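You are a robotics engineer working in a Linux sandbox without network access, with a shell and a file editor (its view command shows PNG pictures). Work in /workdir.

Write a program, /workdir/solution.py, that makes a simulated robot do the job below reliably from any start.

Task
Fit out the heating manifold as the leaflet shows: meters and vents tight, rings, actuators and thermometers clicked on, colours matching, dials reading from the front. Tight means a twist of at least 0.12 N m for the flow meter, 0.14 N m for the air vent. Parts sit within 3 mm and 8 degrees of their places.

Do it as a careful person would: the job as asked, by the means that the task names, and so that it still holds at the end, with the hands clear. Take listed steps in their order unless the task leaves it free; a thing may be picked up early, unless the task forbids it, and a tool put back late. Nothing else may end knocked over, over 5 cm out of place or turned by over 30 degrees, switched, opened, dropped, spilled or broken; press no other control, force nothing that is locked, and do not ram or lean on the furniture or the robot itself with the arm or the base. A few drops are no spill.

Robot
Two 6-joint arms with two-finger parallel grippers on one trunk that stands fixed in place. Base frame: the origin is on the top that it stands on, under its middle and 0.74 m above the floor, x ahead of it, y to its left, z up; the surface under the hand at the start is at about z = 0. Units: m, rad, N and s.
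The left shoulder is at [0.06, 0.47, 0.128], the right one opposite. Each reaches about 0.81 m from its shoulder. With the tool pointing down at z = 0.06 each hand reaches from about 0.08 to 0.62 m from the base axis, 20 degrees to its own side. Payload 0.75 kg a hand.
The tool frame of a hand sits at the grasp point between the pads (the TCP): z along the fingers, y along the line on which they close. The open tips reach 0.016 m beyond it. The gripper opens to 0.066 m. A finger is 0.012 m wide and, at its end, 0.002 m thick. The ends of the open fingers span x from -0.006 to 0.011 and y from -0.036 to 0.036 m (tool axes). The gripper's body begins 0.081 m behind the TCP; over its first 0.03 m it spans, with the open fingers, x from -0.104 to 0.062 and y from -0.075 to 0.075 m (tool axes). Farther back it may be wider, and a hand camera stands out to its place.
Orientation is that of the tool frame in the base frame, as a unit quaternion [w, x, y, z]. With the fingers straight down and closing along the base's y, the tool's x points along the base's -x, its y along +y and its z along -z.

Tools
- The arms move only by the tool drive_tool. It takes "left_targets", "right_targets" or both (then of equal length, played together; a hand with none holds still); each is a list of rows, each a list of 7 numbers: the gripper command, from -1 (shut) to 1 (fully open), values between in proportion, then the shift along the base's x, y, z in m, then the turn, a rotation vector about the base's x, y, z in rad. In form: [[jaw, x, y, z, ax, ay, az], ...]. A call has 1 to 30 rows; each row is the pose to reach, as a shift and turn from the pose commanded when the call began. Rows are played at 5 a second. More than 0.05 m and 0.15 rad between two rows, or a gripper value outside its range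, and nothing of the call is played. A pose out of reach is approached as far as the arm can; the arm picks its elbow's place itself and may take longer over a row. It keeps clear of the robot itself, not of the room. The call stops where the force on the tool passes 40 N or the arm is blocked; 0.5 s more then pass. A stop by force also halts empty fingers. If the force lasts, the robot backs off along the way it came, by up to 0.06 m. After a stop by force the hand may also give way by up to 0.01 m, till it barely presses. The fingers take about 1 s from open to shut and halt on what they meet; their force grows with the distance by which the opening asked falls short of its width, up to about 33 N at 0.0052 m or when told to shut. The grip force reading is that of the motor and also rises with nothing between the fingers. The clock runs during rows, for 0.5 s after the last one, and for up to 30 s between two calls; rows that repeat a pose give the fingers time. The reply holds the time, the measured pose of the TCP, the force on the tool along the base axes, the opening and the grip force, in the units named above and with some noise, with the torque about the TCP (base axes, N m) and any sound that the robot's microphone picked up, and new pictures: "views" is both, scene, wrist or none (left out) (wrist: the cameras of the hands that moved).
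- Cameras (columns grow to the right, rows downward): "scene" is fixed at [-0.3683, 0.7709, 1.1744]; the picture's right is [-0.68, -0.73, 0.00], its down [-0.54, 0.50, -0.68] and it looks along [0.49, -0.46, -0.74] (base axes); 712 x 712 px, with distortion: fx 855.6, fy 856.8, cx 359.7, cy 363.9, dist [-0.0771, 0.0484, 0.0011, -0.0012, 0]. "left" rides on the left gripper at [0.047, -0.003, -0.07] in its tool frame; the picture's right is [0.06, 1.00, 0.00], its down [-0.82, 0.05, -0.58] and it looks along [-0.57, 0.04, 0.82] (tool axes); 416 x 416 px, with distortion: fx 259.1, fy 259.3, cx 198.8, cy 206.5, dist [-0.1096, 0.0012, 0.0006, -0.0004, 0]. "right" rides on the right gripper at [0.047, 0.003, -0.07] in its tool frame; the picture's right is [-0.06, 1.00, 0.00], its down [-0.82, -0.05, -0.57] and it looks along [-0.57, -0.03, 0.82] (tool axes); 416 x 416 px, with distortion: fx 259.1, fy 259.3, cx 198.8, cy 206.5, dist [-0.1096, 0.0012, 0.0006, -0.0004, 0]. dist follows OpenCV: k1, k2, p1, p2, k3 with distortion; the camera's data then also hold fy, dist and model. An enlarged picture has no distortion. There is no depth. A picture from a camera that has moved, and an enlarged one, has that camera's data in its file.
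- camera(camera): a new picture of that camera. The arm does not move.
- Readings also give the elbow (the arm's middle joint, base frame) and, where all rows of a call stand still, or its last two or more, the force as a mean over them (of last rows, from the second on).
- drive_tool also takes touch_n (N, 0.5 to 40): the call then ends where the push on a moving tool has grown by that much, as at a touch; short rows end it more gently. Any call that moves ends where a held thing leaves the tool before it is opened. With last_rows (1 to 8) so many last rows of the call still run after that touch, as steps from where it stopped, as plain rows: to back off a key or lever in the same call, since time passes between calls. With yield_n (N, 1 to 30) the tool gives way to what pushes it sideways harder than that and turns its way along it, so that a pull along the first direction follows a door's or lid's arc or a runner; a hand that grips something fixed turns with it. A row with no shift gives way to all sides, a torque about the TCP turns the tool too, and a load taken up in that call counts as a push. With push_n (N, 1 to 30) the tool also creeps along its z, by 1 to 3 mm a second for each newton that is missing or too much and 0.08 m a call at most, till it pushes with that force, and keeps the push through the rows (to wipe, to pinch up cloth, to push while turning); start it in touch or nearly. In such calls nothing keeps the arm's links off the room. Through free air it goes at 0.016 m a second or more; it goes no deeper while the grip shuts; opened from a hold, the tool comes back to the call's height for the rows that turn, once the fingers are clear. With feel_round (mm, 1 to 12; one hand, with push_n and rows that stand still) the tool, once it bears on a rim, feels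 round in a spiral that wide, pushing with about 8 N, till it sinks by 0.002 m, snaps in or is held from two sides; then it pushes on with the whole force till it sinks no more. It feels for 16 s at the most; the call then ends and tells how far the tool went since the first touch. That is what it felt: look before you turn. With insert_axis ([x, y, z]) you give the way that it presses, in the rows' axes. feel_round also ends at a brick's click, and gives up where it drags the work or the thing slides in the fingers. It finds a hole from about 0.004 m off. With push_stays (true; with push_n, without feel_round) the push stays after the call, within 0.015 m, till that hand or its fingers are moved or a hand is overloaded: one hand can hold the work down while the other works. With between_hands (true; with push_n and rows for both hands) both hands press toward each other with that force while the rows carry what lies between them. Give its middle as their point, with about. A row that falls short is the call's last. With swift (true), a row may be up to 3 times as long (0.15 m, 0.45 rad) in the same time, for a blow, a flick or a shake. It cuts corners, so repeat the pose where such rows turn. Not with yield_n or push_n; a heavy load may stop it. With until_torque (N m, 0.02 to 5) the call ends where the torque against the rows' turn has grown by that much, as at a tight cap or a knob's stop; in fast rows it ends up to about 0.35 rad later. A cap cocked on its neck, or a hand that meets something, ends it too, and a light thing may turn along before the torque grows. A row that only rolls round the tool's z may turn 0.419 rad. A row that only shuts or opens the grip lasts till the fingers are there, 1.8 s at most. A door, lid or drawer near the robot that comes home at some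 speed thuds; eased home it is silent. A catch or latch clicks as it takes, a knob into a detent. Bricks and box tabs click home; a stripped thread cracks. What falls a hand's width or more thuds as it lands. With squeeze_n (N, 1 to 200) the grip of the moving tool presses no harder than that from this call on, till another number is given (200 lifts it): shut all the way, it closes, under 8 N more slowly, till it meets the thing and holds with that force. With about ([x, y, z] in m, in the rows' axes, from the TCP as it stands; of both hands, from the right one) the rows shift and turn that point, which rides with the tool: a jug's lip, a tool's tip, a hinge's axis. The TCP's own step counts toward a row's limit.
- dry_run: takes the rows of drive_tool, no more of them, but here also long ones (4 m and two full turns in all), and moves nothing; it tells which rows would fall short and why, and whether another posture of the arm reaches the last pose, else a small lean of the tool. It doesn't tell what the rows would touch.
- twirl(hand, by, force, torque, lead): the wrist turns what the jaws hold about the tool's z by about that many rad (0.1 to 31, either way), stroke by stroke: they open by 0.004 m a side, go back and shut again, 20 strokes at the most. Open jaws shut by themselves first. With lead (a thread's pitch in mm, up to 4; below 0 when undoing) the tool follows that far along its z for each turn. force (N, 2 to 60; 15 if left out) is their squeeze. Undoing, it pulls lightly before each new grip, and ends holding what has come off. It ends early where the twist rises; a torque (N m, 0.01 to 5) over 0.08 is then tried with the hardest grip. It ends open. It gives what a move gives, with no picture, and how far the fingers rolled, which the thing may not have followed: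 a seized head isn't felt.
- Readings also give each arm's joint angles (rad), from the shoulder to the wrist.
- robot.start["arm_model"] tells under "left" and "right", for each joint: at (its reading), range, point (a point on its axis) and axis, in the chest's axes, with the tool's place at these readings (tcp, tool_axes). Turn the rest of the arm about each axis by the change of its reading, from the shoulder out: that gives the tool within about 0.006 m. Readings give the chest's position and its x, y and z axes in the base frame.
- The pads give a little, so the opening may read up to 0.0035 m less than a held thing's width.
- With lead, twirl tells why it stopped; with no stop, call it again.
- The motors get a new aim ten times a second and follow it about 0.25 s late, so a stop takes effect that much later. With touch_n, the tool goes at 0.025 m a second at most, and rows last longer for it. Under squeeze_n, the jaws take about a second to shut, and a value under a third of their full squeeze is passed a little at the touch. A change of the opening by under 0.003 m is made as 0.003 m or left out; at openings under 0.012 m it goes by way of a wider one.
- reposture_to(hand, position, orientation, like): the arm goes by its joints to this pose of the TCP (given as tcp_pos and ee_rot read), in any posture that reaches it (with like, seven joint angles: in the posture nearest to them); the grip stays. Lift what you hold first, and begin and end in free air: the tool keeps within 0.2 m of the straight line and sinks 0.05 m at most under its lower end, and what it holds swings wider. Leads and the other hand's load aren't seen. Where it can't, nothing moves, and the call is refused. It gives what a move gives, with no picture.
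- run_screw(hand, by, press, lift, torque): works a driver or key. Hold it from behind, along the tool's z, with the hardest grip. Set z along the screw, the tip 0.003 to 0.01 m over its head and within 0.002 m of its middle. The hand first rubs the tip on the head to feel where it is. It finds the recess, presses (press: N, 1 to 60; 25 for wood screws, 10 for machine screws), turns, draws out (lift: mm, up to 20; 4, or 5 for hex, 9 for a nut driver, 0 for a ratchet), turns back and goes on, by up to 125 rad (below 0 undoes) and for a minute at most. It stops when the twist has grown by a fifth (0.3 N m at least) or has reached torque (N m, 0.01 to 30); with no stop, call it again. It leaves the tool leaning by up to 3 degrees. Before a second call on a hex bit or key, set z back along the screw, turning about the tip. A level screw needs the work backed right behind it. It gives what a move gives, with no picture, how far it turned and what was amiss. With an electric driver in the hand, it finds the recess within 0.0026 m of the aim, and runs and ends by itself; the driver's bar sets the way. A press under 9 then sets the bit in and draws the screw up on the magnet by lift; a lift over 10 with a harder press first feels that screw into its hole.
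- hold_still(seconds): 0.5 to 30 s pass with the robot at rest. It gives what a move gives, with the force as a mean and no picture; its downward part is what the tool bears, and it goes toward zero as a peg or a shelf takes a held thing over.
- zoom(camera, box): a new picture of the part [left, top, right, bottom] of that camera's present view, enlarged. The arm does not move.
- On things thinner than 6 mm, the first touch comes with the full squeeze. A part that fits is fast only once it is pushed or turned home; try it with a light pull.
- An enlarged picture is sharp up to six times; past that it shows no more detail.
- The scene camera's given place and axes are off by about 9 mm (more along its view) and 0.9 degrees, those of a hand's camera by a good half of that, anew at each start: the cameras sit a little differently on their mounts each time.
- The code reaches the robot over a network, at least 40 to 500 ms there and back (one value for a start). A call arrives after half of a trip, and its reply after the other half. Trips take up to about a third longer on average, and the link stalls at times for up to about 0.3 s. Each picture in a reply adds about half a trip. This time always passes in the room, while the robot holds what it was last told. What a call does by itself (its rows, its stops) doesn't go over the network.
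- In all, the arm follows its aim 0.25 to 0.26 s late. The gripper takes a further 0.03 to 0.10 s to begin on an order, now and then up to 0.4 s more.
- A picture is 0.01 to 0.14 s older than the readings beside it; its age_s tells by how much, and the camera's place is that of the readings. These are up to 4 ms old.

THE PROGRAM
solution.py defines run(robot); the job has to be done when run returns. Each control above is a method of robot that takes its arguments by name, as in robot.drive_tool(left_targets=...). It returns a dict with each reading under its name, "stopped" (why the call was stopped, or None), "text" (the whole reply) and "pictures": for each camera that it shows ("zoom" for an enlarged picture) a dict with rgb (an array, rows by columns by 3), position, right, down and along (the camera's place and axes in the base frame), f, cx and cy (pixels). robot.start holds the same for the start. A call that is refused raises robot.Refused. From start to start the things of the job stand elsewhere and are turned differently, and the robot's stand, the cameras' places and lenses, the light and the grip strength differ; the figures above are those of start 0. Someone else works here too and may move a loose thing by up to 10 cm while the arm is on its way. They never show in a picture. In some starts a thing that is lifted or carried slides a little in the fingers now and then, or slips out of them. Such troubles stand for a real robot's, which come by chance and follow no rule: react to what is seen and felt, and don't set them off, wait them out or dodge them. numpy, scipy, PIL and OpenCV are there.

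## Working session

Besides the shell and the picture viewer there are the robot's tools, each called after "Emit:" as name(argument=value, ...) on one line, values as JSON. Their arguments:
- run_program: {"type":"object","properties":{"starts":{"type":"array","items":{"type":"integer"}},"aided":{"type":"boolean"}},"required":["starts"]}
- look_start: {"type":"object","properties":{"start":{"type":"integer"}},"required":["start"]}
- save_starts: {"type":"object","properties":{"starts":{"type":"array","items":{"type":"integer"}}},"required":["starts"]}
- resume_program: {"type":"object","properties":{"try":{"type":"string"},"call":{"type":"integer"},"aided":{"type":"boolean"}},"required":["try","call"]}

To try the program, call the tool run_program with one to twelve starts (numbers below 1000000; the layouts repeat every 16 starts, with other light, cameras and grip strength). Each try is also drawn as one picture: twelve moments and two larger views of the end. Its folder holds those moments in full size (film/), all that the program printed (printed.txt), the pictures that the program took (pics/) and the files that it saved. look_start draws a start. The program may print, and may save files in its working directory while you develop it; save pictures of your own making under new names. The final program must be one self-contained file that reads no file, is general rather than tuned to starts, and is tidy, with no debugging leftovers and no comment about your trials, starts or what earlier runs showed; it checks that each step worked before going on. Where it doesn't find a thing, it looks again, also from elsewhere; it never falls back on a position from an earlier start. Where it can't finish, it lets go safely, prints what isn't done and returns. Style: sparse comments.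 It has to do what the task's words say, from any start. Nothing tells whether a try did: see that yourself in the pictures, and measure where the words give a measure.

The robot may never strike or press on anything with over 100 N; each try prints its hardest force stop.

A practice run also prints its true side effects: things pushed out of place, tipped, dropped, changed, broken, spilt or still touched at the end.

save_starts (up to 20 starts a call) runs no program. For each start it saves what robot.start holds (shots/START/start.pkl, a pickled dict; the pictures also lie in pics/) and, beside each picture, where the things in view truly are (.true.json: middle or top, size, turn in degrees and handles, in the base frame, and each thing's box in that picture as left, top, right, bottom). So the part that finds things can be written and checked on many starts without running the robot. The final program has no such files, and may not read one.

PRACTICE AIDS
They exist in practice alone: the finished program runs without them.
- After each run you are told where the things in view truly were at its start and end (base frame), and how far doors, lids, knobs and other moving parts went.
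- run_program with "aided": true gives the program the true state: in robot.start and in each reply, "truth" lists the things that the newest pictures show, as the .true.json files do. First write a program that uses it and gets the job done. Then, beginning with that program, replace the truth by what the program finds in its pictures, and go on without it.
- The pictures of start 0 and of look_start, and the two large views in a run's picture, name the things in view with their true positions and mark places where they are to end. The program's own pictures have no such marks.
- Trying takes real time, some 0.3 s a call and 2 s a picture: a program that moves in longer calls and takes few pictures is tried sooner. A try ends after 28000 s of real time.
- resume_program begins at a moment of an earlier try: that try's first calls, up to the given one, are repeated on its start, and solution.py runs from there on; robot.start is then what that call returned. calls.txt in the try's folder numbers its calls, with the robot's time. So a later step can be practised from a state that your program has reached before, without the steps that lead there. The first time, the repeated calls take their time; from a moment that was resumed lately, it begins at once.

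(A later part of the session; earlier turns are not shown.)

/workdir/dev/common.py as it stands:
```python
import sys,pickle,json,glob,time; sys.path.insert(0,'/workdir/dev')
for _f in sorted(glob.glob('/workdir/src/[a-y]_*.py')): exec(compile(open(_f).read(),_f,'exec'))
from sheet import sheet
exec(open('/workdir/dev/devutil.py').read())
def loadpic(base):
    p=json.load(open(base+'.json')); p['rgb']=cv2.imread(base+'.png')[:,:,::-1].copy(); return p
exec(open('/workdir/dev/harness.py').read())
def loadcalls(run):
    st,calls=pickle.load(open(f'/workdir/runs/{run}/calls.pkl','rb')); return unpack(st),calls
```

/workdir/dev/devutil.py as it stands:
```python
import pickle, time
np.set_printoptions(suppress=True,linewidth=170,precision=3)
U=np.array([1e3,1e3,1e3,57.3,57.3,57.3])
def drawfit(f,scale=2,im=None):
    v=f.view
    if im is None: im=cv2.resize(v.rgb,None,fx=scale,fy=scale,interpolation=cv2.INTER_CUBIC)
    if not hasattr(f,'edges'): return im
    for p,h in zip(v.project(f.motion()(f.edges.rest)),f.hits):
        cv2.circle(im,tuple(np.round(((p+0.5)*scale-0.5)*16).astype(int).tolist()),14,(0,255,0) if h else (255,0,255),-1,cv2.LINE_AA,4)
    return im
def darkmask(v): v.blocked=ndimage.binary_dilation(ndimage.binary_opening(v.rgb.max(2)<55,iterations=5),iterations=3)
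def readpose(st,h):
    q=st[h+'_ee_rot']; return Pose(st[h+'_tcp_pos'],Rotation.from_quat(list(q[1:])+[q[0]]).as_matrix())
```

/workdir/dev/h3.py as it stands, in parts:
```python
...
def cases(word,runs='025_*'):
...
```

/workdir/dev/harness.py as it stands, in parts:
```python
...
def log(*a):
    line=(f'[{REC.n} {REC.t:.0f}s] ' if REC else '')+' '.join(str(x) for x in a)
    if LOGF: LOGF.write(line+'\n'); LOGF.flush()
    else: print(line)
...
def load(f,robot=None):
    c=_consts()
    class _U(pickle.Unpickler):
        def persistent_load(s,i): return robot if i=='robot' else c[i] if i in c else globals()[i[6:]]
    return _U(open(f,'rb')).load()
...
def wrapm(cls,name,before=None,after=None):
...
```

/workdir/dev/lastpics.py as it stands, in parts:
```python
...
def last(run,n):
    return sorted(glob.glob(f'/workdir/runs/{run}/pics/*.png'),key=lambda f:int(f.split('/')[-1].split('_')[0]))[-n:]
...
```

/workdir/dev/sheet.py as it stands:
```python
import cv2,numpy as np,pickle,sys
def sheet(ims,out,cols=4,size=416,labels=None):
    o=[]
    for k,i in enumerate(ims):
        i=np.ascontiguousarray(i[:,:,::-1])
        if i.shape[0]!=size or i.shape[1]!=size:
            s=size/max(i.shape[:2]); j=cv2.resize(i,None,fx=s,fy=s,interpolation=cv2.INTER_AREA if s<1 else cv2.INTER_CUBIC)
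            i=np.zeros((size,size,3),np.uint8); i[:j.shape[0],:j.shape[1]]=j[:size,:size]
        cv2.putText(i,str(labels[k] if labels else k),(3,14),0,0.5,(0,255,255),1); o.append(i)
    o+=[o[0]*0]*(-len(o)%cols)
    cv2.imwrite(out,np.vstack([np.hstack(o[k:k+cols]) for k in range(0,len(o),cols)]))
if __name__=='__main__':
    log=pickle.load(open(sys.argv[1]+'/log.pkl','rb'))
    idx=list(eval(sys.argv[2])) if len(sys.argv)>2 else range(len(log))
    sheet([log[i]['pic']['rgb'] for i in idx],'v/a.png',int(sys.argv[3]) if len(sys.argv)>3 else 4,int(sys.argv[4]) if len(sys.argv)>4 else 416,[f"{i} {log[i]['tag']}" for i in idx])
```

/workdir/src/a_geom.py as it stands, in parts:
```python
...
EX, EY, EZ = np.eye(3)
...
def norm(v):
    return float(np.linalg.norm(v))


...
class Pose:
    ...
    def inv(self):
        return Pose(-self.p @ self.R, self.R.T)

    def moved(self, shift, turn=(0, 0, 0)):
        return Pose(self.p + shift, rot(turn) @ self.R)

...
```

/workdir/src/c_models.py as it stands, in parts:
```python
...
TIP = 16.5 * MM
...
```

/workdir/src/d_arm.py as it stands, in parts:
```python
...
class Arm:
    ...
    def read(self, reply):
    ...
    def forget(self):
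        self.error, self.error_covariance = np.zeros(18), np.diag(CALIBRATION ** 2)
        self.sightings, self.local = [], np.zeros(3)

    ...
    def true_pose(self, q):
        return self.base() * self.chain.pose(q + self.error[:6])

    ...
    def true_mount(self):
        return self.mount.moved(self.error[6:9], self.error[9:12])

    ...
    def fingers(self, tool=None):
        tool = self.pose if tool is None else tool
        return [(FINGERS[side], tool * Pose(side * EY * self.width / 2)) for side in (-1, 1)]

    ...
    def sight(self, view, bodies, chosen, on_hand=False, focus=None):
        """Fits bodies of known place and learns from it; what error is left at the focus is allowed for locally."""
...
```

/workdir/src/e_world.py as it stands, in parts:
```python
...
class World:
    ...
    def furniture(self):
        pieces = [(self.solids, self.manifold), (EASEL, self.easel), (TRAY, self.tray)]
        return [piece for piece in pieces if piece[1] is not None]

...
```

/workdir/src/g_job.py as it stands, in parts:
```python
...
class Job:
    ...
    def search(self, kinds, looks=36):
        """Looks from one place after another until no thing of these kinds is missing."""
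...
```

```bash
cd /workdir; cat > dev/t_mount.py <<'E'
exec(open('/workdir/dev/cases.py').read())
import copy
np.set_printoptions(precision=1,suppress=True,linewidth=200)
def with_rgb(v,rgb):
    c=copy.copy(v); c.rgb=np.clip(rgb,0,255).astype(np.uint8); c.image=rgb.astype(np.float32); c.smooth=cv2.GaussianBlur(c.image,(0,0),.7); return c
LAST=[]
wrapm(Fit,'refine',None,lambda r,f,*a,**k: LAST.append(f'{f.count}/{f.share:.2f}'))
def tip(a): return a.true_mount.inv()(EZ*TIP)*1000
def calib(a,width,vs):
    a.forget(); a.width=width
    ok=[a.sight(v,a.fingers(Pose()),[0,1],on_hand=True) for v in vs]
    return tip(a),LAST[-1]+('' if all(ok) else '!')
part=int(sys.argv[1])
for f in sorted(glob.glob('/workdir/dev/md/*.pkl'))[part::2]:
    for name,(a,width,vs,w) in load(f).items():
        st=np.array([v.image for v in vs])
        ref,q=calib(a,width,[with_rgb(vs[0],st.mean(0))]*2)
        res={'old':calib(a,width,vs[:2]),
             'clip':calib(a,width,[with_rgb(v,np.maximum(v.image,0.4*np.median(v.image))) for v in vs[:2]]),
             'meanclip':calib(a,width,[with_rgb(vs[0],np.maximum(st.mean(0),0.4*np.median(st.mean(0))))]*2),
             'old34':calib(a,width,vs[2:4])}
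        print(os.path.basename(f)[:-4],name,ref,q,*[f'| {k} {norm(t-ref):.1f} {q}' for k,(t,q) in res.items()],flush=True)
E
export OMP_NUM_THREADS=1 OPENBLAS_NUM_THREADS=1; (timeout 550 python dev/t_mount.py 0 > v/m0.txt 2>&1 & timeout 550 python dev/t_mount.py 1 > v/m1.txt 2>&1; wait); cat v/m0.txt v/m1.txt | wc -l; head -5 v/m0.txt; cat v/m0.txt v/m1.txt | python -c "
import sys,re,numpy as np
D=[]
for l in sys.stdin:
    d=[float(x) for x in re.findall(r'\| \w+ ([\d.]+)',l)]; D.append(d)
    if max(d)>0.8 or '!' in l: print(l.strip())
print(np.percentile(D,[50,90,99],axis=0))"
```

```text
172
1001 left [  2.5 -15.9 107.5] 253/0.98 | old 0.0 220/0.85 | clip 0.4 214/0.83 | meanclip 0.5 253/0.99 | old34 0.0 249/0.96
1001 right [  1.4 -10.3 103.1] 261/0.98 | old 0.0 257/0.97 | clip 0.2 258/0.97 | meanclip 0.3 262/0.99 | old34 0.0 212/0.80
1003 left [ 0.8 -5.1 98.1] 259/0.98 | old 0.0 245/0.92 | clip 0.0 243/0.92 | meanclip 0.1 260/0.98 | old34 0.0 241/0.91
1003 right [ -0.9 -12.3  94.1] 276/0.99 | old 0.0 270/0.97 | clip 0.1 273/0.98 | meanclip 0.2 277/0.99 | old34 0.0 252/0.91
1005 left [ 2.8 -9.3 93.6] 273/0.99 | old 0.0 273/0.99 | clip 0.3 247/0.90 | meanclip 0.4 271/0.99 | old34 0.0 260/0.95
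4031 right [ -8.6 -10.1 103.7] 246/0.94 | old 9.0 204/0.76 | clip 7.9 202/0.75 | meanclip 0.1 258/0.99 | old34 9.0 223/0.83
[[0.    0.3   0.4   0.   ]
 [0.09  0.4   0.5   0.1  ]
 [0.1   0.6   0.629 0.1  ]]
```

```bash
cd /workdir; cat v/m0.txt v/m1.txt | python -c "
import sys,re,numpy as np
L=[l for l in sys.stdin]
s=np.array([float(re.search(r'\] \d+/([\d.]+)',l)[1]) for l in L]); print(np.sort(s)[:10])
t=np.array([np.array(re.search(r'\[(.*?)\]',l)[1].split(),float) for l in L]); print(t.mean(0),t.std(0),t.min(0),t.max(0))"
cat > dev/t_mount2.py <<'E'
exec(open('/workdir/dev/t_mount.py').read().split('part=')[0])
part=int(sys.argv[1]); rng=np.random.default_rng(part)
def flow(a,width,vs,w,mode):
    a.forget(); a.width=width; good=[]
    for k,v in enumerate(vs):
        a.q=v.q
        if mode=='old' and k<2: a.sight(v,a.fingers(Pose()),[0,1],on_hand=True); q=LAST[-1]
        if a.sight(v,w.furniture()+a.fingers(),[0]): good.append(v)
    if mode!='old':
        m=with_rgb(vs[0],np.mean([v.image for v in vs],0))
        sd=np.sqrt(np.diag(a.error_covariance))[6:9]*1000
        for _ in range(2): a.sight(m,a.fingers(Pose()),[0,1],on_hand=True)
        q=LAST[-1]+f' sd{sd}'
    return tip(a),a.true_pose(vs[0].q)(EZ*TIP)*1000,q+f' n{len(good)}'
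fs=sorted(glob.glob('/workdir/dev/md/*.pkl'))[::-1]
for f in fs[part::2]:
    for name,(a,width,vs,w) in load(f).items():
        m=with_rgb(vs[0],np.mean([v.image for v in vs],0))
        ref,q=calib(a,width,[m]*2); true=a.true_mount; nominal=a.mount
        out=[]
        for trial in range(3):
            a.mount=true.moved(rng.normal(size=3)*0.006,rng.normal(size=3)*0.008); off=norm(a.mount.p-true.p)*1000
            t0,q0=calib(a,width,vs[:2]); t1,q1=calib(a,width,[m]*2)
            out.append(f'| off {off:.0f} old {norm(t0-ref):.1f} {q0} mean {norm(t1-ref):.1f} {q1}')
        t2,p2,q2=flow(a,width,vs,w,'new')
        print(os.path.basename(f)[:-4],name,*out,f'| flow {norm(t2-ref):.1f} {q2}',flush=True)
E
export OMP_NUM_THREADS=1 OPENBLAS_NUM_THREADS=1; (timeout 540 python dev/t_mount2.py 0 > v/m2.txt 2>&1 & timeout 540 python dev/t_mount2.py 1 > v/m3.txt 2>&1; wait); cat v/m2.txt v/m3.txt | wc -l; head -3 v/m2.txt; cat v/m2.txt v/m3.txt | python -c "
import sys,re,numpy as np
for l in sys.stdin:
    d=[float(x) for x in re.findall(r'(?:old|mean|flow) ([\d.]+)',l)]
    if not d or max(d)>0.8 or '!' in l: print(l.strip())"
```

```text
[0.8  0.85 0.9  0.93 0.94 0.94 0.97 0.97 0.97 0.97]
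[ 6.45348837e-02 -1.09395349e+01  9.73005814e+01] [3.20728972 2.96168474 5.62795656] [ -8.8 -17.8  83.4] [  8.5  -1.1 110.2]
172
4031 left | off 4 old 0.1 236/0.84 mean 0.1 239/0.85 | off 11 old 0.1 235/0.84 mean 0.1 241/0.86 | off 16 old 0.1 236/0.84 mean 0.1 241/0.86 | flow 0.1 238/0.85 sd[0.5 0.5 0.8] n7
4031 right | off 7 old 0.1 232/0.89 mean 0.1 247/0.95 | off 7 old 0.0 232/0.89 mean 0.0 246/0.94 | off 6 old 9.1 201/0.75 mean 0.0 247/0.94 | flow 0.1 247/0.95 sd[0.7 0.6 0.9] n7
30 left | off 6 old 0.1 259/0.95 mean 0.1 269/0.99 | off 9 old 0.0 258/0.95 mean 0.0 271/1.00 | off 14 old 0.1 259/0.96 mean 0.1 270/1.00 | flow 0.1 270/0.99 sd[0.6 0.5 0.9] n7
4031 right | off 7 old 0.1 232/0.89 mean 0.1 247/0.95 | off 7 old 0.0 232/0.89 mean 0.0 246/0.94 | off 6 old 9.1 201/0.75 mean 0.0 247/0.94 | flow 0.1 247/0.95 sd[0.7 0.6 0.9] n7
```

```bash
cd /workdir; cp -r src old/src_050; cat > dev/t_mount3.py <<'E'
exec(open('/workdir/dev/t_mount.py').read().split('part=')[0])
part=int(sys.argv[1])
for f in sorted(glob.glob('/workdir/dev/md/*.pkl'))[::-1][part::2]:
    for name,(a,width,vs,w) in load(f).items():
        m=with_rgb(vs[0],np.mean([v.image for v in vs],0))
        ref,q=calib(a,width,[m]*2)
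        a.forget(); a.width=width; n=0
        for v in vs:
            a.q=v.q; n+=a.sight(v,w.furniture()+a.fingers(),[0])
        t0=tip(a)
        a.sight(m,a.fingers(Pose()),[0,1],on_hand=True); t1=tip(a)
        a.sight(m,a.fingers(Pose()),[0,1],on_hand=True); t2=tip(a); q=LAST[-1]
        new=np.array([a.true_pose(v.q)(EZ*TIP) for v in vs])*1000
        a.forget()
        for k,v in enumerate(vs):
            a.q=v.q
            if k<2: a.sight(v,a.fingers(Pose()),[0,1],on_hand=True)
            a.sight(v,w.furniture()+a.fingers(),[0])
        old=np.array([a.true_pose(v.q)(EZ*TIP) for v in vs])*1000
        print(os.path.basename(f)[:-4],name,len(vs)-n,*np.round(t0-ref,1),round(norm(t1-ref),1),round(norm(t2-ref),1),round(np.abs(new-old).max(),1),q.split('/')[1],flush=True)
E
export OMP_NUM_THREADS=1 OPENBLAS_NUM_THREADS=1; (timeout 540 python dev/t_mount3.py 0 > v/m2.txt 2>&1 & timeout 540 python dev/t_mount3.py 1 > v/m3.txt 2>&1; wait); cat v/m2.txt v/m3.txt | python -c "
import sys,re,numpy as np
np.set_printoptions(precision=2,suppress=True)
L=[l.split() for l in sys.stdin]; D=np.array([l[2:] for l in L],float); print(len(D))
print(np.percentile(D,[0,1,10,50,90,99,100],axis=0))
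for l,d in zip(L,D):
    if d[0] or np.abs(d[1:4]).max()>2.5 or d[6]>0.8: print(*l)"
python - <<'E'
import glob,re,collections,numpy as np
H=collections.defaultdict(list)
for f in sorted(glob.glob('/workdir/runs/04[0-8]_*/log.txt')+glob.glob('/workdir/runs/03[5-9]_*/log.txt')):
    site=None
    for l in open(f):
        if ' site ' in l: site=l
        m=re.search(r'\] done \w+ (\w+)',l)
        if m and site: H[m[1]].append(float(site.split()[4]))
for k,z in H.items(): print(k,len(z),np.percentile(z,[0,1,50,95,99,100]).round(1))
E
```

```text
172
[[ 0.   -1.1  -1.5  -0.7   0.1   0.    0.    0.8 ]
 [ 0.   -1.03 -1.5  -0.29  0.1   0.    0.    0.88]
 [ 0.   -0.8  -1.2   0.3   0.1   0.1   0.    0.98]
 [ 0.   -0.3  -0.7   1.1   0.2   0.1   0.1   0.99]
 [ 0.    0.1  -0.3   1.9   0.2   0.2   0.2   0.99]
 [ 0.    0.5   0.03  2.53  0.3   0.2   0.36  1.  ]
 [ 0.    0.5   0.2   2.8   0.3   0.2   8.3   1.  ]]
4031 right 0 -0.2 -0.7 1.0 0.2 0.1 8.3 0.95
1322 right 0 -0.5 -0.7 2.8 0.1 0.1 0.1 0.99
1226 left 0 0.0 -1.4 2.6 0.3 0.2 0.1 0.99
meter 186 [59.3 59.4 60.3 60.8 60.9 61.3]
vent 96 [57.7 57.8 59.9 61.2 61.5 61.6]
collar 185 [81.7 81.8 83.7 84.7 85.  85.3]
ring 189 [61.9 62.  62.6 63.  63.1 63.2]
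actuator 179 [65.8 65.8 66.2 66.5 66.7 66.9]
thermometer 93 [60.5 60.6 61.1 61.5 61.9 62. ]
```

```bash
cd /workdir; python - <<'E'
import glob,re,collections,numpy as np
np.set_printoptions(precision=2,suppress=True)
H=collections.defaultdict(list)
for f in sorted(glob.glob('/workdir/runs/04[0-8]_*/log.txt')+glob.glob('/workdir/runs/03[3-9]_*/log.txt')+glob.glob('/workdir/runs/052_*/log.txt')):
    site=pred=None
    for l in open(f):
        if ' site True' in l: site=float(l.split()[4])
        if 'twists' in l and site:
            v=l.split('twists')[1].split(' z')[0].split(); rolled=0; last=[0,0]
            for x in v:
                rolled+=0.41 if x[0]!='(' else 0.08 if max(last[-2:])>18 else 0.2; last.append(int(x.strip('()')))
            pred=site-rolled/np.pi
        m=re.search(r'\] done \w+ (meter|vent)',l)
        if m and pred: H[m[1]].append((pred-60,site-60,min(pred,site)-60,(pred+site)/2-60))
for k,z in H.items():
    z=np.array(z); print(k,len(z),np.corrcoef(z[:,:2].T)[0,1].round(2)); print(np.percentile(z,[0,1,50,95,99],axis=0)); print(np.sort(z,0)[-4:])
E
```

```text
meter 235 0.08
[[-0.89 -0.7  -0.89 -0.6 ]
 [-0.46 -0.57 -0.6  -0.32]
 [ 0.31  0.3   0.16  0.29]
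 [ 0.86  0.8   0.5   0.63]
 [ 1.06  0.97  0.8   0.85]]
[[1.06 0.9  0.68 0.78]
 [1.06 1.   0.86 0.88]
 [1.18 1.3  0.9  0.98]
 [2.47 2.2  2.2  2.33]]
vent 120 0.47
[[-1.01 -2.3  -2.3  -1.31]
 [-0.9  -2.12 -2.12 -1.27]
 [ 0.48 -0.1  -0.19  0.14]
 [ 1.11  1.21  0.79  0.98]
 [ 1.26  1.5   1.09  1.26]]
[[1.26 1.5  0.94 1.14]
 [1.26 1.5  1.   1.21]
 [1.26 1.5  1.11 1.27]
 [1.29 1.6  1.19 1.34]]
```

```bash
cd /workdir; ls; wc -l src/*; cat build.py; diff -r src old/src_050 && echo same
```

```text
build.py
dev
exp
old
pics
runs
shots
solution.py
src
start0
v
   258 src/a_geom.py
   228 src/b_fit.py
   145 src/c_models.py
   396 src/d_arm.py
   354 src/e_world.py
   302 src/f_plan.py
   496 src/g_job.py
  2179 total
#!/usr/bin/env python
"""build.py [exp/foo.py] : dev build;  build.py --final : plain concatenation"""
import sys,glob
src=''.join(open(f).read() for f in sorted(glob.glob('/workdir/src/[a-z]_*.py')))
if '--final' not in sys.argv:
    src+='\n\n'+open('/workdir/dev/sheet.py').read().split("if __name__")[0]+open('/workdir/dev/devutil.py').read()+'\n'+open('/workdir/dev/harness.py').read()
    for f in sys.argv[1:]: src+='\n\n'+open(f).read()
compile(src,'solution.py','exec')
open('/workdir/solution.py','w').write(src); print(len(src.splitlines()),'lines')
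same
```

```bash
cd /workdir; cat src/g_job.py
```

```text
# ---------------------------------------------------------------- the job

# Yaw of the hand against its arm, tilt, and distance of the pictures by which an arm is calibrated.
STUDIES = [(0, 0, 0.34), (0.7, -0.1, 0.3), (1.3, -0.35, 0.28), (0, 0.3, 0.36), (-0.7, -0.2, 0.28),
           (-1.3, -0.35, 0.28), (0, -0.3, 0.26)]
PROOF = 30
TIGHT = 0.23
ASKEW = 0.07
# Sideways offsets of the tries at a hole.
TRIES = np.array([(0, 0), (0, 0), (1.5, 0), (-1.2, 0.9), (0.5, -1.4), (0.5, 1.4), (-1.2, -0.9)]) * MM


class Job:
    def __init__(self, robot):
        self.robot = robot
        self.arms = [Arm(robot, name) for name in ("left", "right")]
        self.active = None
        self.world = World()
        self.trying = []

    def run(self):
        try:
            self.prepare()
        except (Mishap, self.robot.Refused) as trouble:
            print("Nothing is fitted:", trouble)
            return
        for site in self.world.sites * 2:
            if not site.done and (site.under is None or site.under.done):
                self.fit(site)
            if all(other.done for other in self.world.sites if other.kind is site.kind):
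                self.world.things = [thing for thing in self.world.things if thing.kind is not site.kind or thing.site]
        self.finish()

    def finish(self):
        self.attempt(self.park, self.active) or self.attempt(self.park, self.active)
        for site in self.world.sites:
            if not site.done:
                print("Not done:", site.name)

    def attempt(self, step, *arguments):
        """Whether a step went well; if not, the hand draws back and the pose that it was trying is shunned."""
        self.trying = []
        try:
            step(*arguments)
            return True
        except (Mishap, self.robot.Refused) as trouble:
            print("Trying again after:", trouble)
        self.world.shunned += self.trying
        try:
            self.recover(self.active)
        except (Mishap, self.robot.Refused) as trouble:
            print("Could not draw back:", trouble)
        return False

    def recover(self, arm):
        arm.bear(arm.pose)
        if arm.held and not self.grips(arm, arm.held.kind):
            arm.held.pose = arm.pose * arm.hold
            self.world.lose(arm.held)
            arm.held = None
        if not arm.held and arm.jaw < -0.99 and arm.width > 0.004:
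            arm.grip(arm.width + PLAY)
        rise = np.clip(0.17 - arm.pose.p[2], 0.005, 0.05)
        aside = 0.02 * (rise < 0.02 and arm.near_trunk(arm.pose))
        arm.follow([arm.pose.moved((aside, 0, rise))], 0.01, bearing=True)
        arm.anchor()

    # ---- getting about and looking

    def travel(self, arm, goal, opening=None):
        if self.active not in (None, arm):
            self.park(self.active)
        self.active = arm
        arm.follow(route(self.world, arm, goal, max(arm.width, opening or 0)), jaw=opening)

    def rest_pose(self, arm, azimuth=0.85):
        azimuth *= np.sign(arm.shoulder[1])
        return hand_pose(arm.shoulder * (1, 1, 0) + rot(EZ * azimuth) @ (0.27, 0, 0.25), azimuth)

    def park(self, arm):
        self.travel(arm, self.rest_pose(arm))

    def look(self, arm, site=None):
        view = arm.look()
        if arm.held:
            arm.held.pose = arm.pose * arm.hold
        arm.sight(view, self.world.bodies() + arm.fingers(), [0], focus=site and site.pose.p + EZ * 0.015)
        if arm.held:
            self.check_hold(arm, view)
        self.world.survey(view, arm.fingers())
        return view

    def prepare(self):
        world = self.world
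        for arm in self.arms:
            arm.anchor()
            azimuth = heading(arm.pose.p - arm.shoulder) * np.sign(arm.shoulder[1])
            arm.follow([self.rest_pose(arm, azimuth), self.rest_pose(arm)], jaw=OPEN)
        self.find_furniture()
        views = [(view, arm.fingers(arm.true_pose(view.q))) for arm in self.arms[::-1] for view in self.study(arm)]
        world.robot = [(TRUNK, Pose(np.mean([arm.shoulder - arm.chain.shoulder for arm in self.arms], 0) * (1, 1, 0)))]
        world.robot += [(ARM_BASE, Pose(arm.shoulder * (1, 1, 0))) for arm in self.arms]
        world.lay_out(world.read_labels([view for view, _ in views]))
        for view, hand in views * (world.easel_proof <= PROOF):
            world.find_easel(view, hand)
        for view, hand in views:
            world.easel = world.refit(view, hand, 1, 0.007)
            world.survey(view, hand)
        self.search(KINDS)

    def find_furniture(self):
        """Tries the scene camera with the arms in various places, then the hands' cameras."""
        world = self.world
        for azimuth in (1.5, 0.2, 0.85):
            world.find_furniture(View(self.robot.camera(camera="scene")["pictures"]["scene"]), 0.012)
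            if world.easel_proof > PROOF:
                break
            for arm in self.arms:
                arm.follow([self.rest_pose(arm, azimuth)])
        for arm in self.arms:
            if world.manifold is None:
                arm.follow([self.rest_pose(arm, -0.95).moved(EZ * 0.05)])
                world.find_furniture(arm.look(), 0.05)
                arm.follow([self.rest_pose(arm)])
        if world.manifold is None:
            raise Mishap("the manifold was not found")

    def study(self, arm):
        """Calibrates an arm by pictures of its fingers and of the manifold."""
        world, room = self.world, Room(self.world)
        for aside in (0.06, 0.0, 0.12):
            target = world.manifold([-0.02, aside * np.sign(arm.shoulder[1]), 0.04])
            views = []
            arm.forget()
            for turn, tilt, distance in STUDIES:
                pose = hand_pose(target, heading(target - arm.shoulder) + turn, tilt)
                pose.p -= pose.R @ arm.mount([0, -0.25 * distance, distance])
                pose.p[2] = max(pose.p[2], 0.18)
                margin = 0.03 if views else 0.07
                while norm((pose.p - arm.shoulder)[:2]) > 0.28 and not (
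                        arm.reaches(pose, 0.02) and room.shares(pose(hand_skin(OPEN)), margin).min() > 0.99):
                    pose.p -= 0.01 * unit((pose.p - arm.shoulder) * (1, 1, 0))
                if not self.attempt(self.travel, arm, pose, OPEN):
                    continue
                view = arm.look()
                if len(views) < 2:
                    arm.sight(view, arm.fingers(Pose()), [0, 1], on_hand=True)
                if arm.sight(view, world.furniture() + arm.fingers(), [0]):
                    views.append(view)
            if len(views) >= 5:
                for view in views:
                    view.pose = arm.camera_model(view.q)[0]
                return views
        raise Mishap(f"the {arm.name} hand's camera does not make out the manifold")

    def search(self, kinds, looks=36):
        """Looks from one place after another until no thing of these kinds is missing."""
        world = self.world
        grid = np.stack(np.meshgrid(np.arange(-0.05, 0.66, 0.025), np.arange(-0.85, 0.9, 0.025), 0), -1).reshape(-1, 3)
        points = np.array([p + EZ * (level + 0.012) for p in grid for level in world.levels(p)])
        weights = np.exp(-np.sum(((points - world.manifold.p) / (0.3, 0.55, 1)) ** 2, 1))
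        if any(kind.stem and world.missing(kind) for kind in kinds):
            weights[np.isclose(points[:, 2], TRAY_TOP + 0.012)] *= 12
        for lost in [lost for kind in kinds if world.missing(kind) for lost in world.lost[kind]]:
            distances = np.linalg.norm((points - lost)[:, :2], axis=1)
            weights += 20 * np.exp(-(distances / 0.11) ** 2) + np.exp(-(distances / 0.3) ** 2)
        for _ in range(looks):
            if not any(world.missing(kind) for kind in kinds):
                return
            arm, tool, left = lookout(world, self.arms, self.active, points, weights)
            weights *= left
            if self.attempt(self.travel, arm, tool, OPEN):
                self.look(arm)

    # ---- one part

    def fit(self, site):
        site.mishaps, site.stops, self.world.shunned, self.world.letdowns = 0, [], [], []
        for _ in range(40):
            step = self.deliver if self.active.held else self.fasten if site.thing else self.fetch
            site.mishaps += not self.attempt(step, site)
            if site.done or site.mishaps > 11:
                break
        for _ in range(3):
            if self.active.held:
                self.attempt(self.deliver, site, True)

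    def grips(self, arm, kind):
        return arm.jaw < -0.99 and -0.005 < arm.width - kind.width < 0.003

    def hover(self, tool, thing):
        top, up = thing.pose(thing.kind.corners)[:, 2].max(), EZ - tool.R[2, 1] * tool.R[:, 1]
        return tool.moved(up / up[2] * max(top + 0.014 - tool(hand_skin(0))[:, 2].min(), 0.025))

    def give_up(self, thing):
        self.world.letdowns.append(thing)
        if thing in self.world.things:
            self.world.lose(thing)

    def choose(self, site):
        """Cost, arm, grasp and thing to take next for a site."""
        things = self.world.loose(site.kind)
        things.sort(key=lambda thing: (not thing.upright, norm(thing.middle - site.pose.p)))
        plans, options = [Plan(self.world, self.arms, thing, site) for thing in things], []
        for direct, plan in itertools.product((True, False), plans):
            options.append((*plan.best(plan.thing, plan.onto_site if direct else plan.onto_table), plan.thing))
            if cheapest(options)[0] < DETOUR * (max(len(site.stops), 1) if direct else 2):
                break
        return cheapest(options)

    def approach(self, arm, tool, thing, opening):
        """Looks at a thing from above; gives the hand's pose as that corrects it, or None if it no longer suits."""
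        world = self.world
        before, thing.range, self.trying = thing.pose, np.inf, [tool]
        above, wide = self.hover(tool, thing), thing.kind.width + 2 * PLAY
        self.travel(arm, above, wide if Room(world, thing).cost(arm, above, wide) < np.inf else opening)
        self.look(arm)
        if thing not in world.present:
            self.give_up(thing)
            raise Mishap(f"the {thing.kind.name} is not where it was seen")
        change = thing.pose.minus(before)
        if norm(change[:3]) < 0.01 and norm(change[3:]) < 0.3:
            tool = Pose(thing.pose.p, rot(swing(before.axis, thing.pose.axis)) @ before.R) * before.inv() * tool
            if Room(world, thing).cost(arm, tool, opening) < np.inf and arm.permits(tool, opening):
                return tool
            world.shunned.append(tool)
        return None

    def fetch(self, site):
        world, kind = self.world, site.kind
        if world.missing(kind):
            self.search([kind], 4 if world.loose(kind) else 36)
        for thing in world.loose(kind):
            centred = norm((thing.pose.p - site.pose.p)[:2]) < 0.003
            if thing.upright and centred and thing.pose.p[2] < kind.entered + 0.002:
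                site.thing, thing.site = thing, site
                return
        cost, *choice = self.choose(site)
        if cost == np.inf:
            return self.dislodge(site)
        arm, grasp, thing = choice
        grasp = self.approach(arm, grasp, thing, kind.width + PLAY)
        if grasp is None:
            return
        arm.follow([self.hover(grasp, thing).moved(-0.008 * EZ), grasp.moved(0.006 * EZ)], 0.015, jaw=kind.width + PLAY)
        arm.settle(grasp.moved(0.005 * EZ), 0.002)
        self.close_on(arm, kind, grasp, 0.004)
        arm.held, arm.hold, thing.held, self.trying = thing, arm.pose.inv() * thing.pose, True, []
        arm.hold.p -= EY * arm.hold(EZ * kind.grip)[1]
        arm.follow([arm.pose.moved(EZ * (kind.stem + 0.012))], 0.01)

    def dislodge(self, site):
        """Pushes a thing out of a corner in which it can't be taken; failing that, gives it up."""
        world, things = self.world, self.world.loose(site.kind)
        cost, *choice = cheapest((*Plan(world, self.arms, thing, site).shove(Room(world)), thing) for thing in things)
        if cost == np.inf:
            for thing in things:
                self.give_up(thing)
            site.mishaps += 0 if things else 5
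            raise Mishap(f"no {site.kind.name} can be taken")
        arm, tool, way, thing = choice
        site.mishaps += 1
        tool = self.approach(arm, tool, thing, 0)
        if tool is not None:
            arm.grip(0)
            arm.follow([tool], 0.01)
            arm.follow([tool.moved(way)], 0.005)
            thing.pose, thing.range = thing.pose.moved(way), np.inf
            clear = tool.moved(way - 0.012 * unit(way))
            arm.follow([clear, self.hover(clear, thing)], 0.012)
            arm.grip(site.kind.width + PLAY)
            self.look(arm)

    def close_on(self, arm, kind, grasp, speed, opening=None):
        arm.follow([grasp], speed, opening)
        if arm.settle(grasp, 0.0011) > 0.0035:
            raise Mishap(f"the hand did not get to the {kind.name}")
        arm.grip(0)
        if not self.grips(arm, kind):
            raise Mishap(f"the fingers did not close on the {kind.name}")

    def check_hold(self, arm, view):
        """Measures how the thing lies in the fingers; it may have slid."""
        thing, tool = arm.held, arm.pose
        thing.pose = tool * arm.hold
        bodies, pivot = [thing.body] + self.world.bodies([thing]) + arm.fingers(), tool(EZ * 0.01)
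        snug = Fit(view, bodies, [0], pivot, freedom([0.0015, 0.0015, 0.0002], 0, thing.pose.R), 2.5).refine()
        slid = Fit(view, bodies, [0], pivot, freedom([0.004, 0.001, 0.004], [0.02, 0.12, 0], tool.R), 2.5)
        slid.search((7, 4), 800).refine()
        differs = (slid.motion() * thing.pose).minus(snug.motion() * thing.pose)
        fit = slid if slid.count > 1.3 * snug.count and (abs(differs[2]) > 0.002 or norm(differs[3:]) > 0.05) else snug
        if fit.count < 15 or fit.share < 0.4:
            return
        thing.pose = fit.motion() * thing.pose
        if thing.kind.dial:
            self.world.read_dial(view, thing, arm.fingers())
        arm.hold = tool.inv() * thing.pose

    def deliver(self, site, set_aside=False):
        arm = self.active
        thing, kind, hold = arm.held, arm.held.kind, arm.hold
        plan = Plan(self.world, self.arms, thing, site)
        cost, tool = NOWHERE if set_aside or kind is not site.kind else plan.onto_site(arm, hold)
        direct = cost < np.inf
        if not direct:
            cost, tool = plan.onto_table(arm, hold)
            if cost == np.inf:
                cost, tool = plan.anywhere(arm, hold)
            if cost == np.inf:
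                raise Mishap(f"there is no room to set the {kind.name} down")
        goal = tool * hold
        above = Pose([*goal.p[:2], kind.rim if direct else goal.p[2]], goal.R).moved(EZ * 0.016)
        self.trying = [tool]
        self.travel(arm, above * hold.inv())
        self.look(arm, site if direct else None)
        if not self.grips(arm, kind):
            raise Mishap(f"the {kind.name} has left the fingers")
        change = arm.hold.minus(hold)
        if norm(change[:3]) > 0.005 or norm(change[3:]) > 0.12:
            return
        if direct:
            self.insert(arm, site, goal)
        else:
            site.stops.append(goal.p)
            self.set_down(arm, goal)

    def align(self, arm, pose, tolerance):
        """Brings the origin of the held thing to a pose just short of where it will touch."""
        tool = pose * arm.hold.inv()
        arm.follow([tool], 0.008)
        arm.settle(tool, tolerance, arm.hold.p)

    def let_go(self, arm, pose):
        thing = arm.held
        arm.bear(arm.pose)
        arm.grip(thing.kind.width + PLAY)
        thing.pose, thing.held, thing.range, arm.held = Pose(pose.p, rot(rotvec(pose.R))), False, np.inf, None
        return thing

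    def set_down(self, arm, goal):
        self.align(arm, goal.moved(EZ * 0.003), 0.0015)
        arm.follow([goal.moved(EZ * -0.001) * arm.hold.inv()], 0.003, bearing=True)
        arm.bear(goal * arm.hold.inv(), 2)
        rests = arm.pose * arm.hold
        thing = self.let_go(arm, Pose([*rests.p[:2], goal.p[2]], goal.R))
        arm.follow([self.hover(arm.pose, thing)], 0.012)
        self.look(arm)

    def insert(self, arm, site, goal):
        kind = site.kind

        def tool_at(z):
            return Pose([*(goal.p[:2] + offset), z], goal.R) * arm.hold.inv()

        def height():
            return (arm.pose * arm.hold).p[2]

        arm.sounds, first = "", max(kind.entered, kind.rim - 0.009)
        for offset in TRIES:
            self.align(arm, tool_at(kind.rim + 0.003) * arm.hold, 0.0009)
            arm.follow([tool_at(first)], 0.003, bearing=True)
            arm.bear(tool_at(first), 3)
            if height() < (kind.rim + first) / 2:
                break
            arm.bear(arm.pose)
            arm.follow([arm.pose.moved(EZ * 0.007)], 0.008)
        else:
            raise Mishap(f"the {kind.name} caught on the rim")
        if kind.entered < first:
            arm.follow([tool_at(kind.entered)], 0.006, bearing=True)
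            arm.bear(tool_at(kind.entered), 4)
            if height() > kind.entered + 0.004:
                raise Mishap(f"the {kind.name} stuck on its way")
        if kind.press and (not kind.dial or arm.held.dial_read and abs(site.askew(arm.pose * arm.hold)) < ASKEW):
            self.press(arm, (12, 22, 30))
        site.thing = self.let_go(arm, Pose([*goal.p[:2], height()], goal.R))
        site.thing.site, site.clicked = site, "snap" in arm.sounds
        self.leave(arm, site)

    def press(self, arm, forces):
        pose = arm.pose.moved(EZ * -0.002)
        for force in forces:
            if "snap" not in arm.sounds:
                arm.bear(Pose([*pose.p[:2], min(pose.p[2], arm.pose.p[2] - 0.002)], pose.R), force)

    def inspect(self, arm, site):
        """Checks that the site's thing is there, if need be from higher up too, and measures how high it stands."""
        if self.world.check_site(self.look(arm, site), site, arm.fingers()):
            return
        arm.follow([self.hover(arm.pose, site.thing)], 0.012)
        view = self.look(arm, site)
        if not self.world.check_site(view, site, arm.fingers()):
            self.world.lose(site.thing)
            self.world.survey(view, arm.fingers())
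            raise Mishap(f"the {site.name} is not in its place")

    def fasten(self, site):
        kind = site.kind
        if kind.threaded:
            self.screw(site)
        if kind.dial:
            self.turn_dial(site)
        if kind.press and not site.clicked:
            self.press_on_top(site)
            if kind.dial:
                self.turn_dial(site)
        if site.thing.pose.p[2] > kind.seat + 0.0025 and not site.clicked:
            site.thing.site = site.thing = None
            raise Mishap(f"the {site.name} stands too high")
        site.done = True

    def press_on_top(self, site):
        kind, thing = site.kind, site.thing
        room = Room(self.world, thing)
        options = []
        for arm, yaw, tilt in itertools.product(self.arms, YAWS, (0, 0.2, -0.2)):
            tool = hand_pose(thing.pose(EZ * kind.top), yaw, tilt)
            tool.p -= tool.R @ (3.6 * MM - 5 * MM * np.sign(tilt), 0, TIP)
            options.append((room.cost(arm, tool, kind.press) + 3 * abs(tilt) + (arm is not self.active), arm, tool))
        cost, arm, tool = cheapest(options)
        if cost == np.inf:
            raise Mishap(f"the {site.name} cannot be reached")
        self.trying = [tool]
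        self.travel(arm, tool.moved(EZ * 0.018), kind.press)
        self.look(arm, site)
        arm.sounds = ""
        arm.follow([tool.moved(EZ * 0.003)], 0.008)
        arm.settle(tool.moved(EZ * 0.0025), 0.0008)
        arm.follow([tool.moved(EZ * -0.001)], 0.003, bearing=True)
        self.press(arm, (15, 28, 34, 39, 44))
        site.clicked = "snap" in arm.sounds
        arm.bear(arm.pose)
        arm.follow([tool.moved(EZ * 0.02)], 0.01)
        arm.grip(kind.width + PLAY)
        self.inspect(arm, site)
        if not site.clicked and (site.mishaps < 2 or thing.pose.p[2] > kind.seat + 0.001):
            raise Mishap(f"the {site.name} did not click")

    def turner(self, site):
        """The arm that turns a site's thing best, and the ends of its stroke."""
        angles, arm = max(((rolls(self.world, arm, site), arm) for arm in self.arms),
                          key=lambda option: len(option[0]) - 20 * norm(option[1].shoulder - site.pose.p))
        if len(angles) < 3:
            raise Mishap(f"the {site.name} cannot be turned")
        return arm, angles[0], angles[-1]

    def take_hold(self, arm, site, angle):
        """Grips the thing on a site from above, after a look at it."""
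        grasp = site_grasp(arm, site, angle)
        if norm((grasp.p - arm.pose.p)[:2]) > 0.004 or norm(grasp.minus(arm.pose)[3:]) > 0.3 or arm.jaw < -0.99:
            self.travel(arm, self.hover(grasp, site.thing), site.kind.width + TURNING_PLAY)
        self.inspect(arm, site)
        self.close_on(arm, site.kind, site_grasp(arm, site, angle), 0.012, site.kind.width + TURNING_PLAY)

    def leave(self, arm, site):
        arm.follow([self.hover(arm.pose, site.thing)], 0.012)
        self.inspect(arm, site)

    def turn_dial(self, site):
        for _ in range(5):
            if site.thing.dial_read and abs(site.askew(site.thing.pose)) < ASKEW:
                return
            arm, first, last = self.turner(site)
            by = np.clip(site.askew(site.thing.pose), last - first, first - last)
            self.take_hold(arm, site, (first + last + by) / 2)
            arm.roll(by)
            arm.grip(site.kind.width + TURNING_PLAY)
            site.thing.pose, site.thing.dial_read = site.thing.pose.moved(0, -EZ * by), False
            self.leave(arm, site)
        raise Mishap(f"the {site.name} does not read from the front")

    def screw(self, site):
        arm, first, last = self.turner(site)
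        idle, twists = [0.12], [0.0]
        for _ in range(int(60 / (first - last))):
            self.take_hold(arm, site, first)
            arm.bear(arm.pose.moved(EZ * -0.001), 3)
            rolled, left = 0, (site.thing.pose.p[2] - site.kind.seat - 0.0008) / PITCH * 2 * np.pi
            while rolled < first - last - 0.2 and twists[-1] < TIGHT:
                by = 0.08 if max(twists[-2:]) > 0.07 else 0.2 if rolled > left else 0.41
                reading = arm.roll(by)
                twists.append(reading - np.median(idle))
                idle += [reading] * bool(twists[-1] < 0.07)
                rolled += by
            arm.bear(arm.pose)
            arm.grip(site.kind.width + TURNING_PLAY)
            if twists[-1] >= TIGHT:
                return self.leave(arm, site)
            arm.roll(-rolled)
        raise Mishap(f"the {site.name} does not get tight")


def run(robot):
    Job(robot).run()
```

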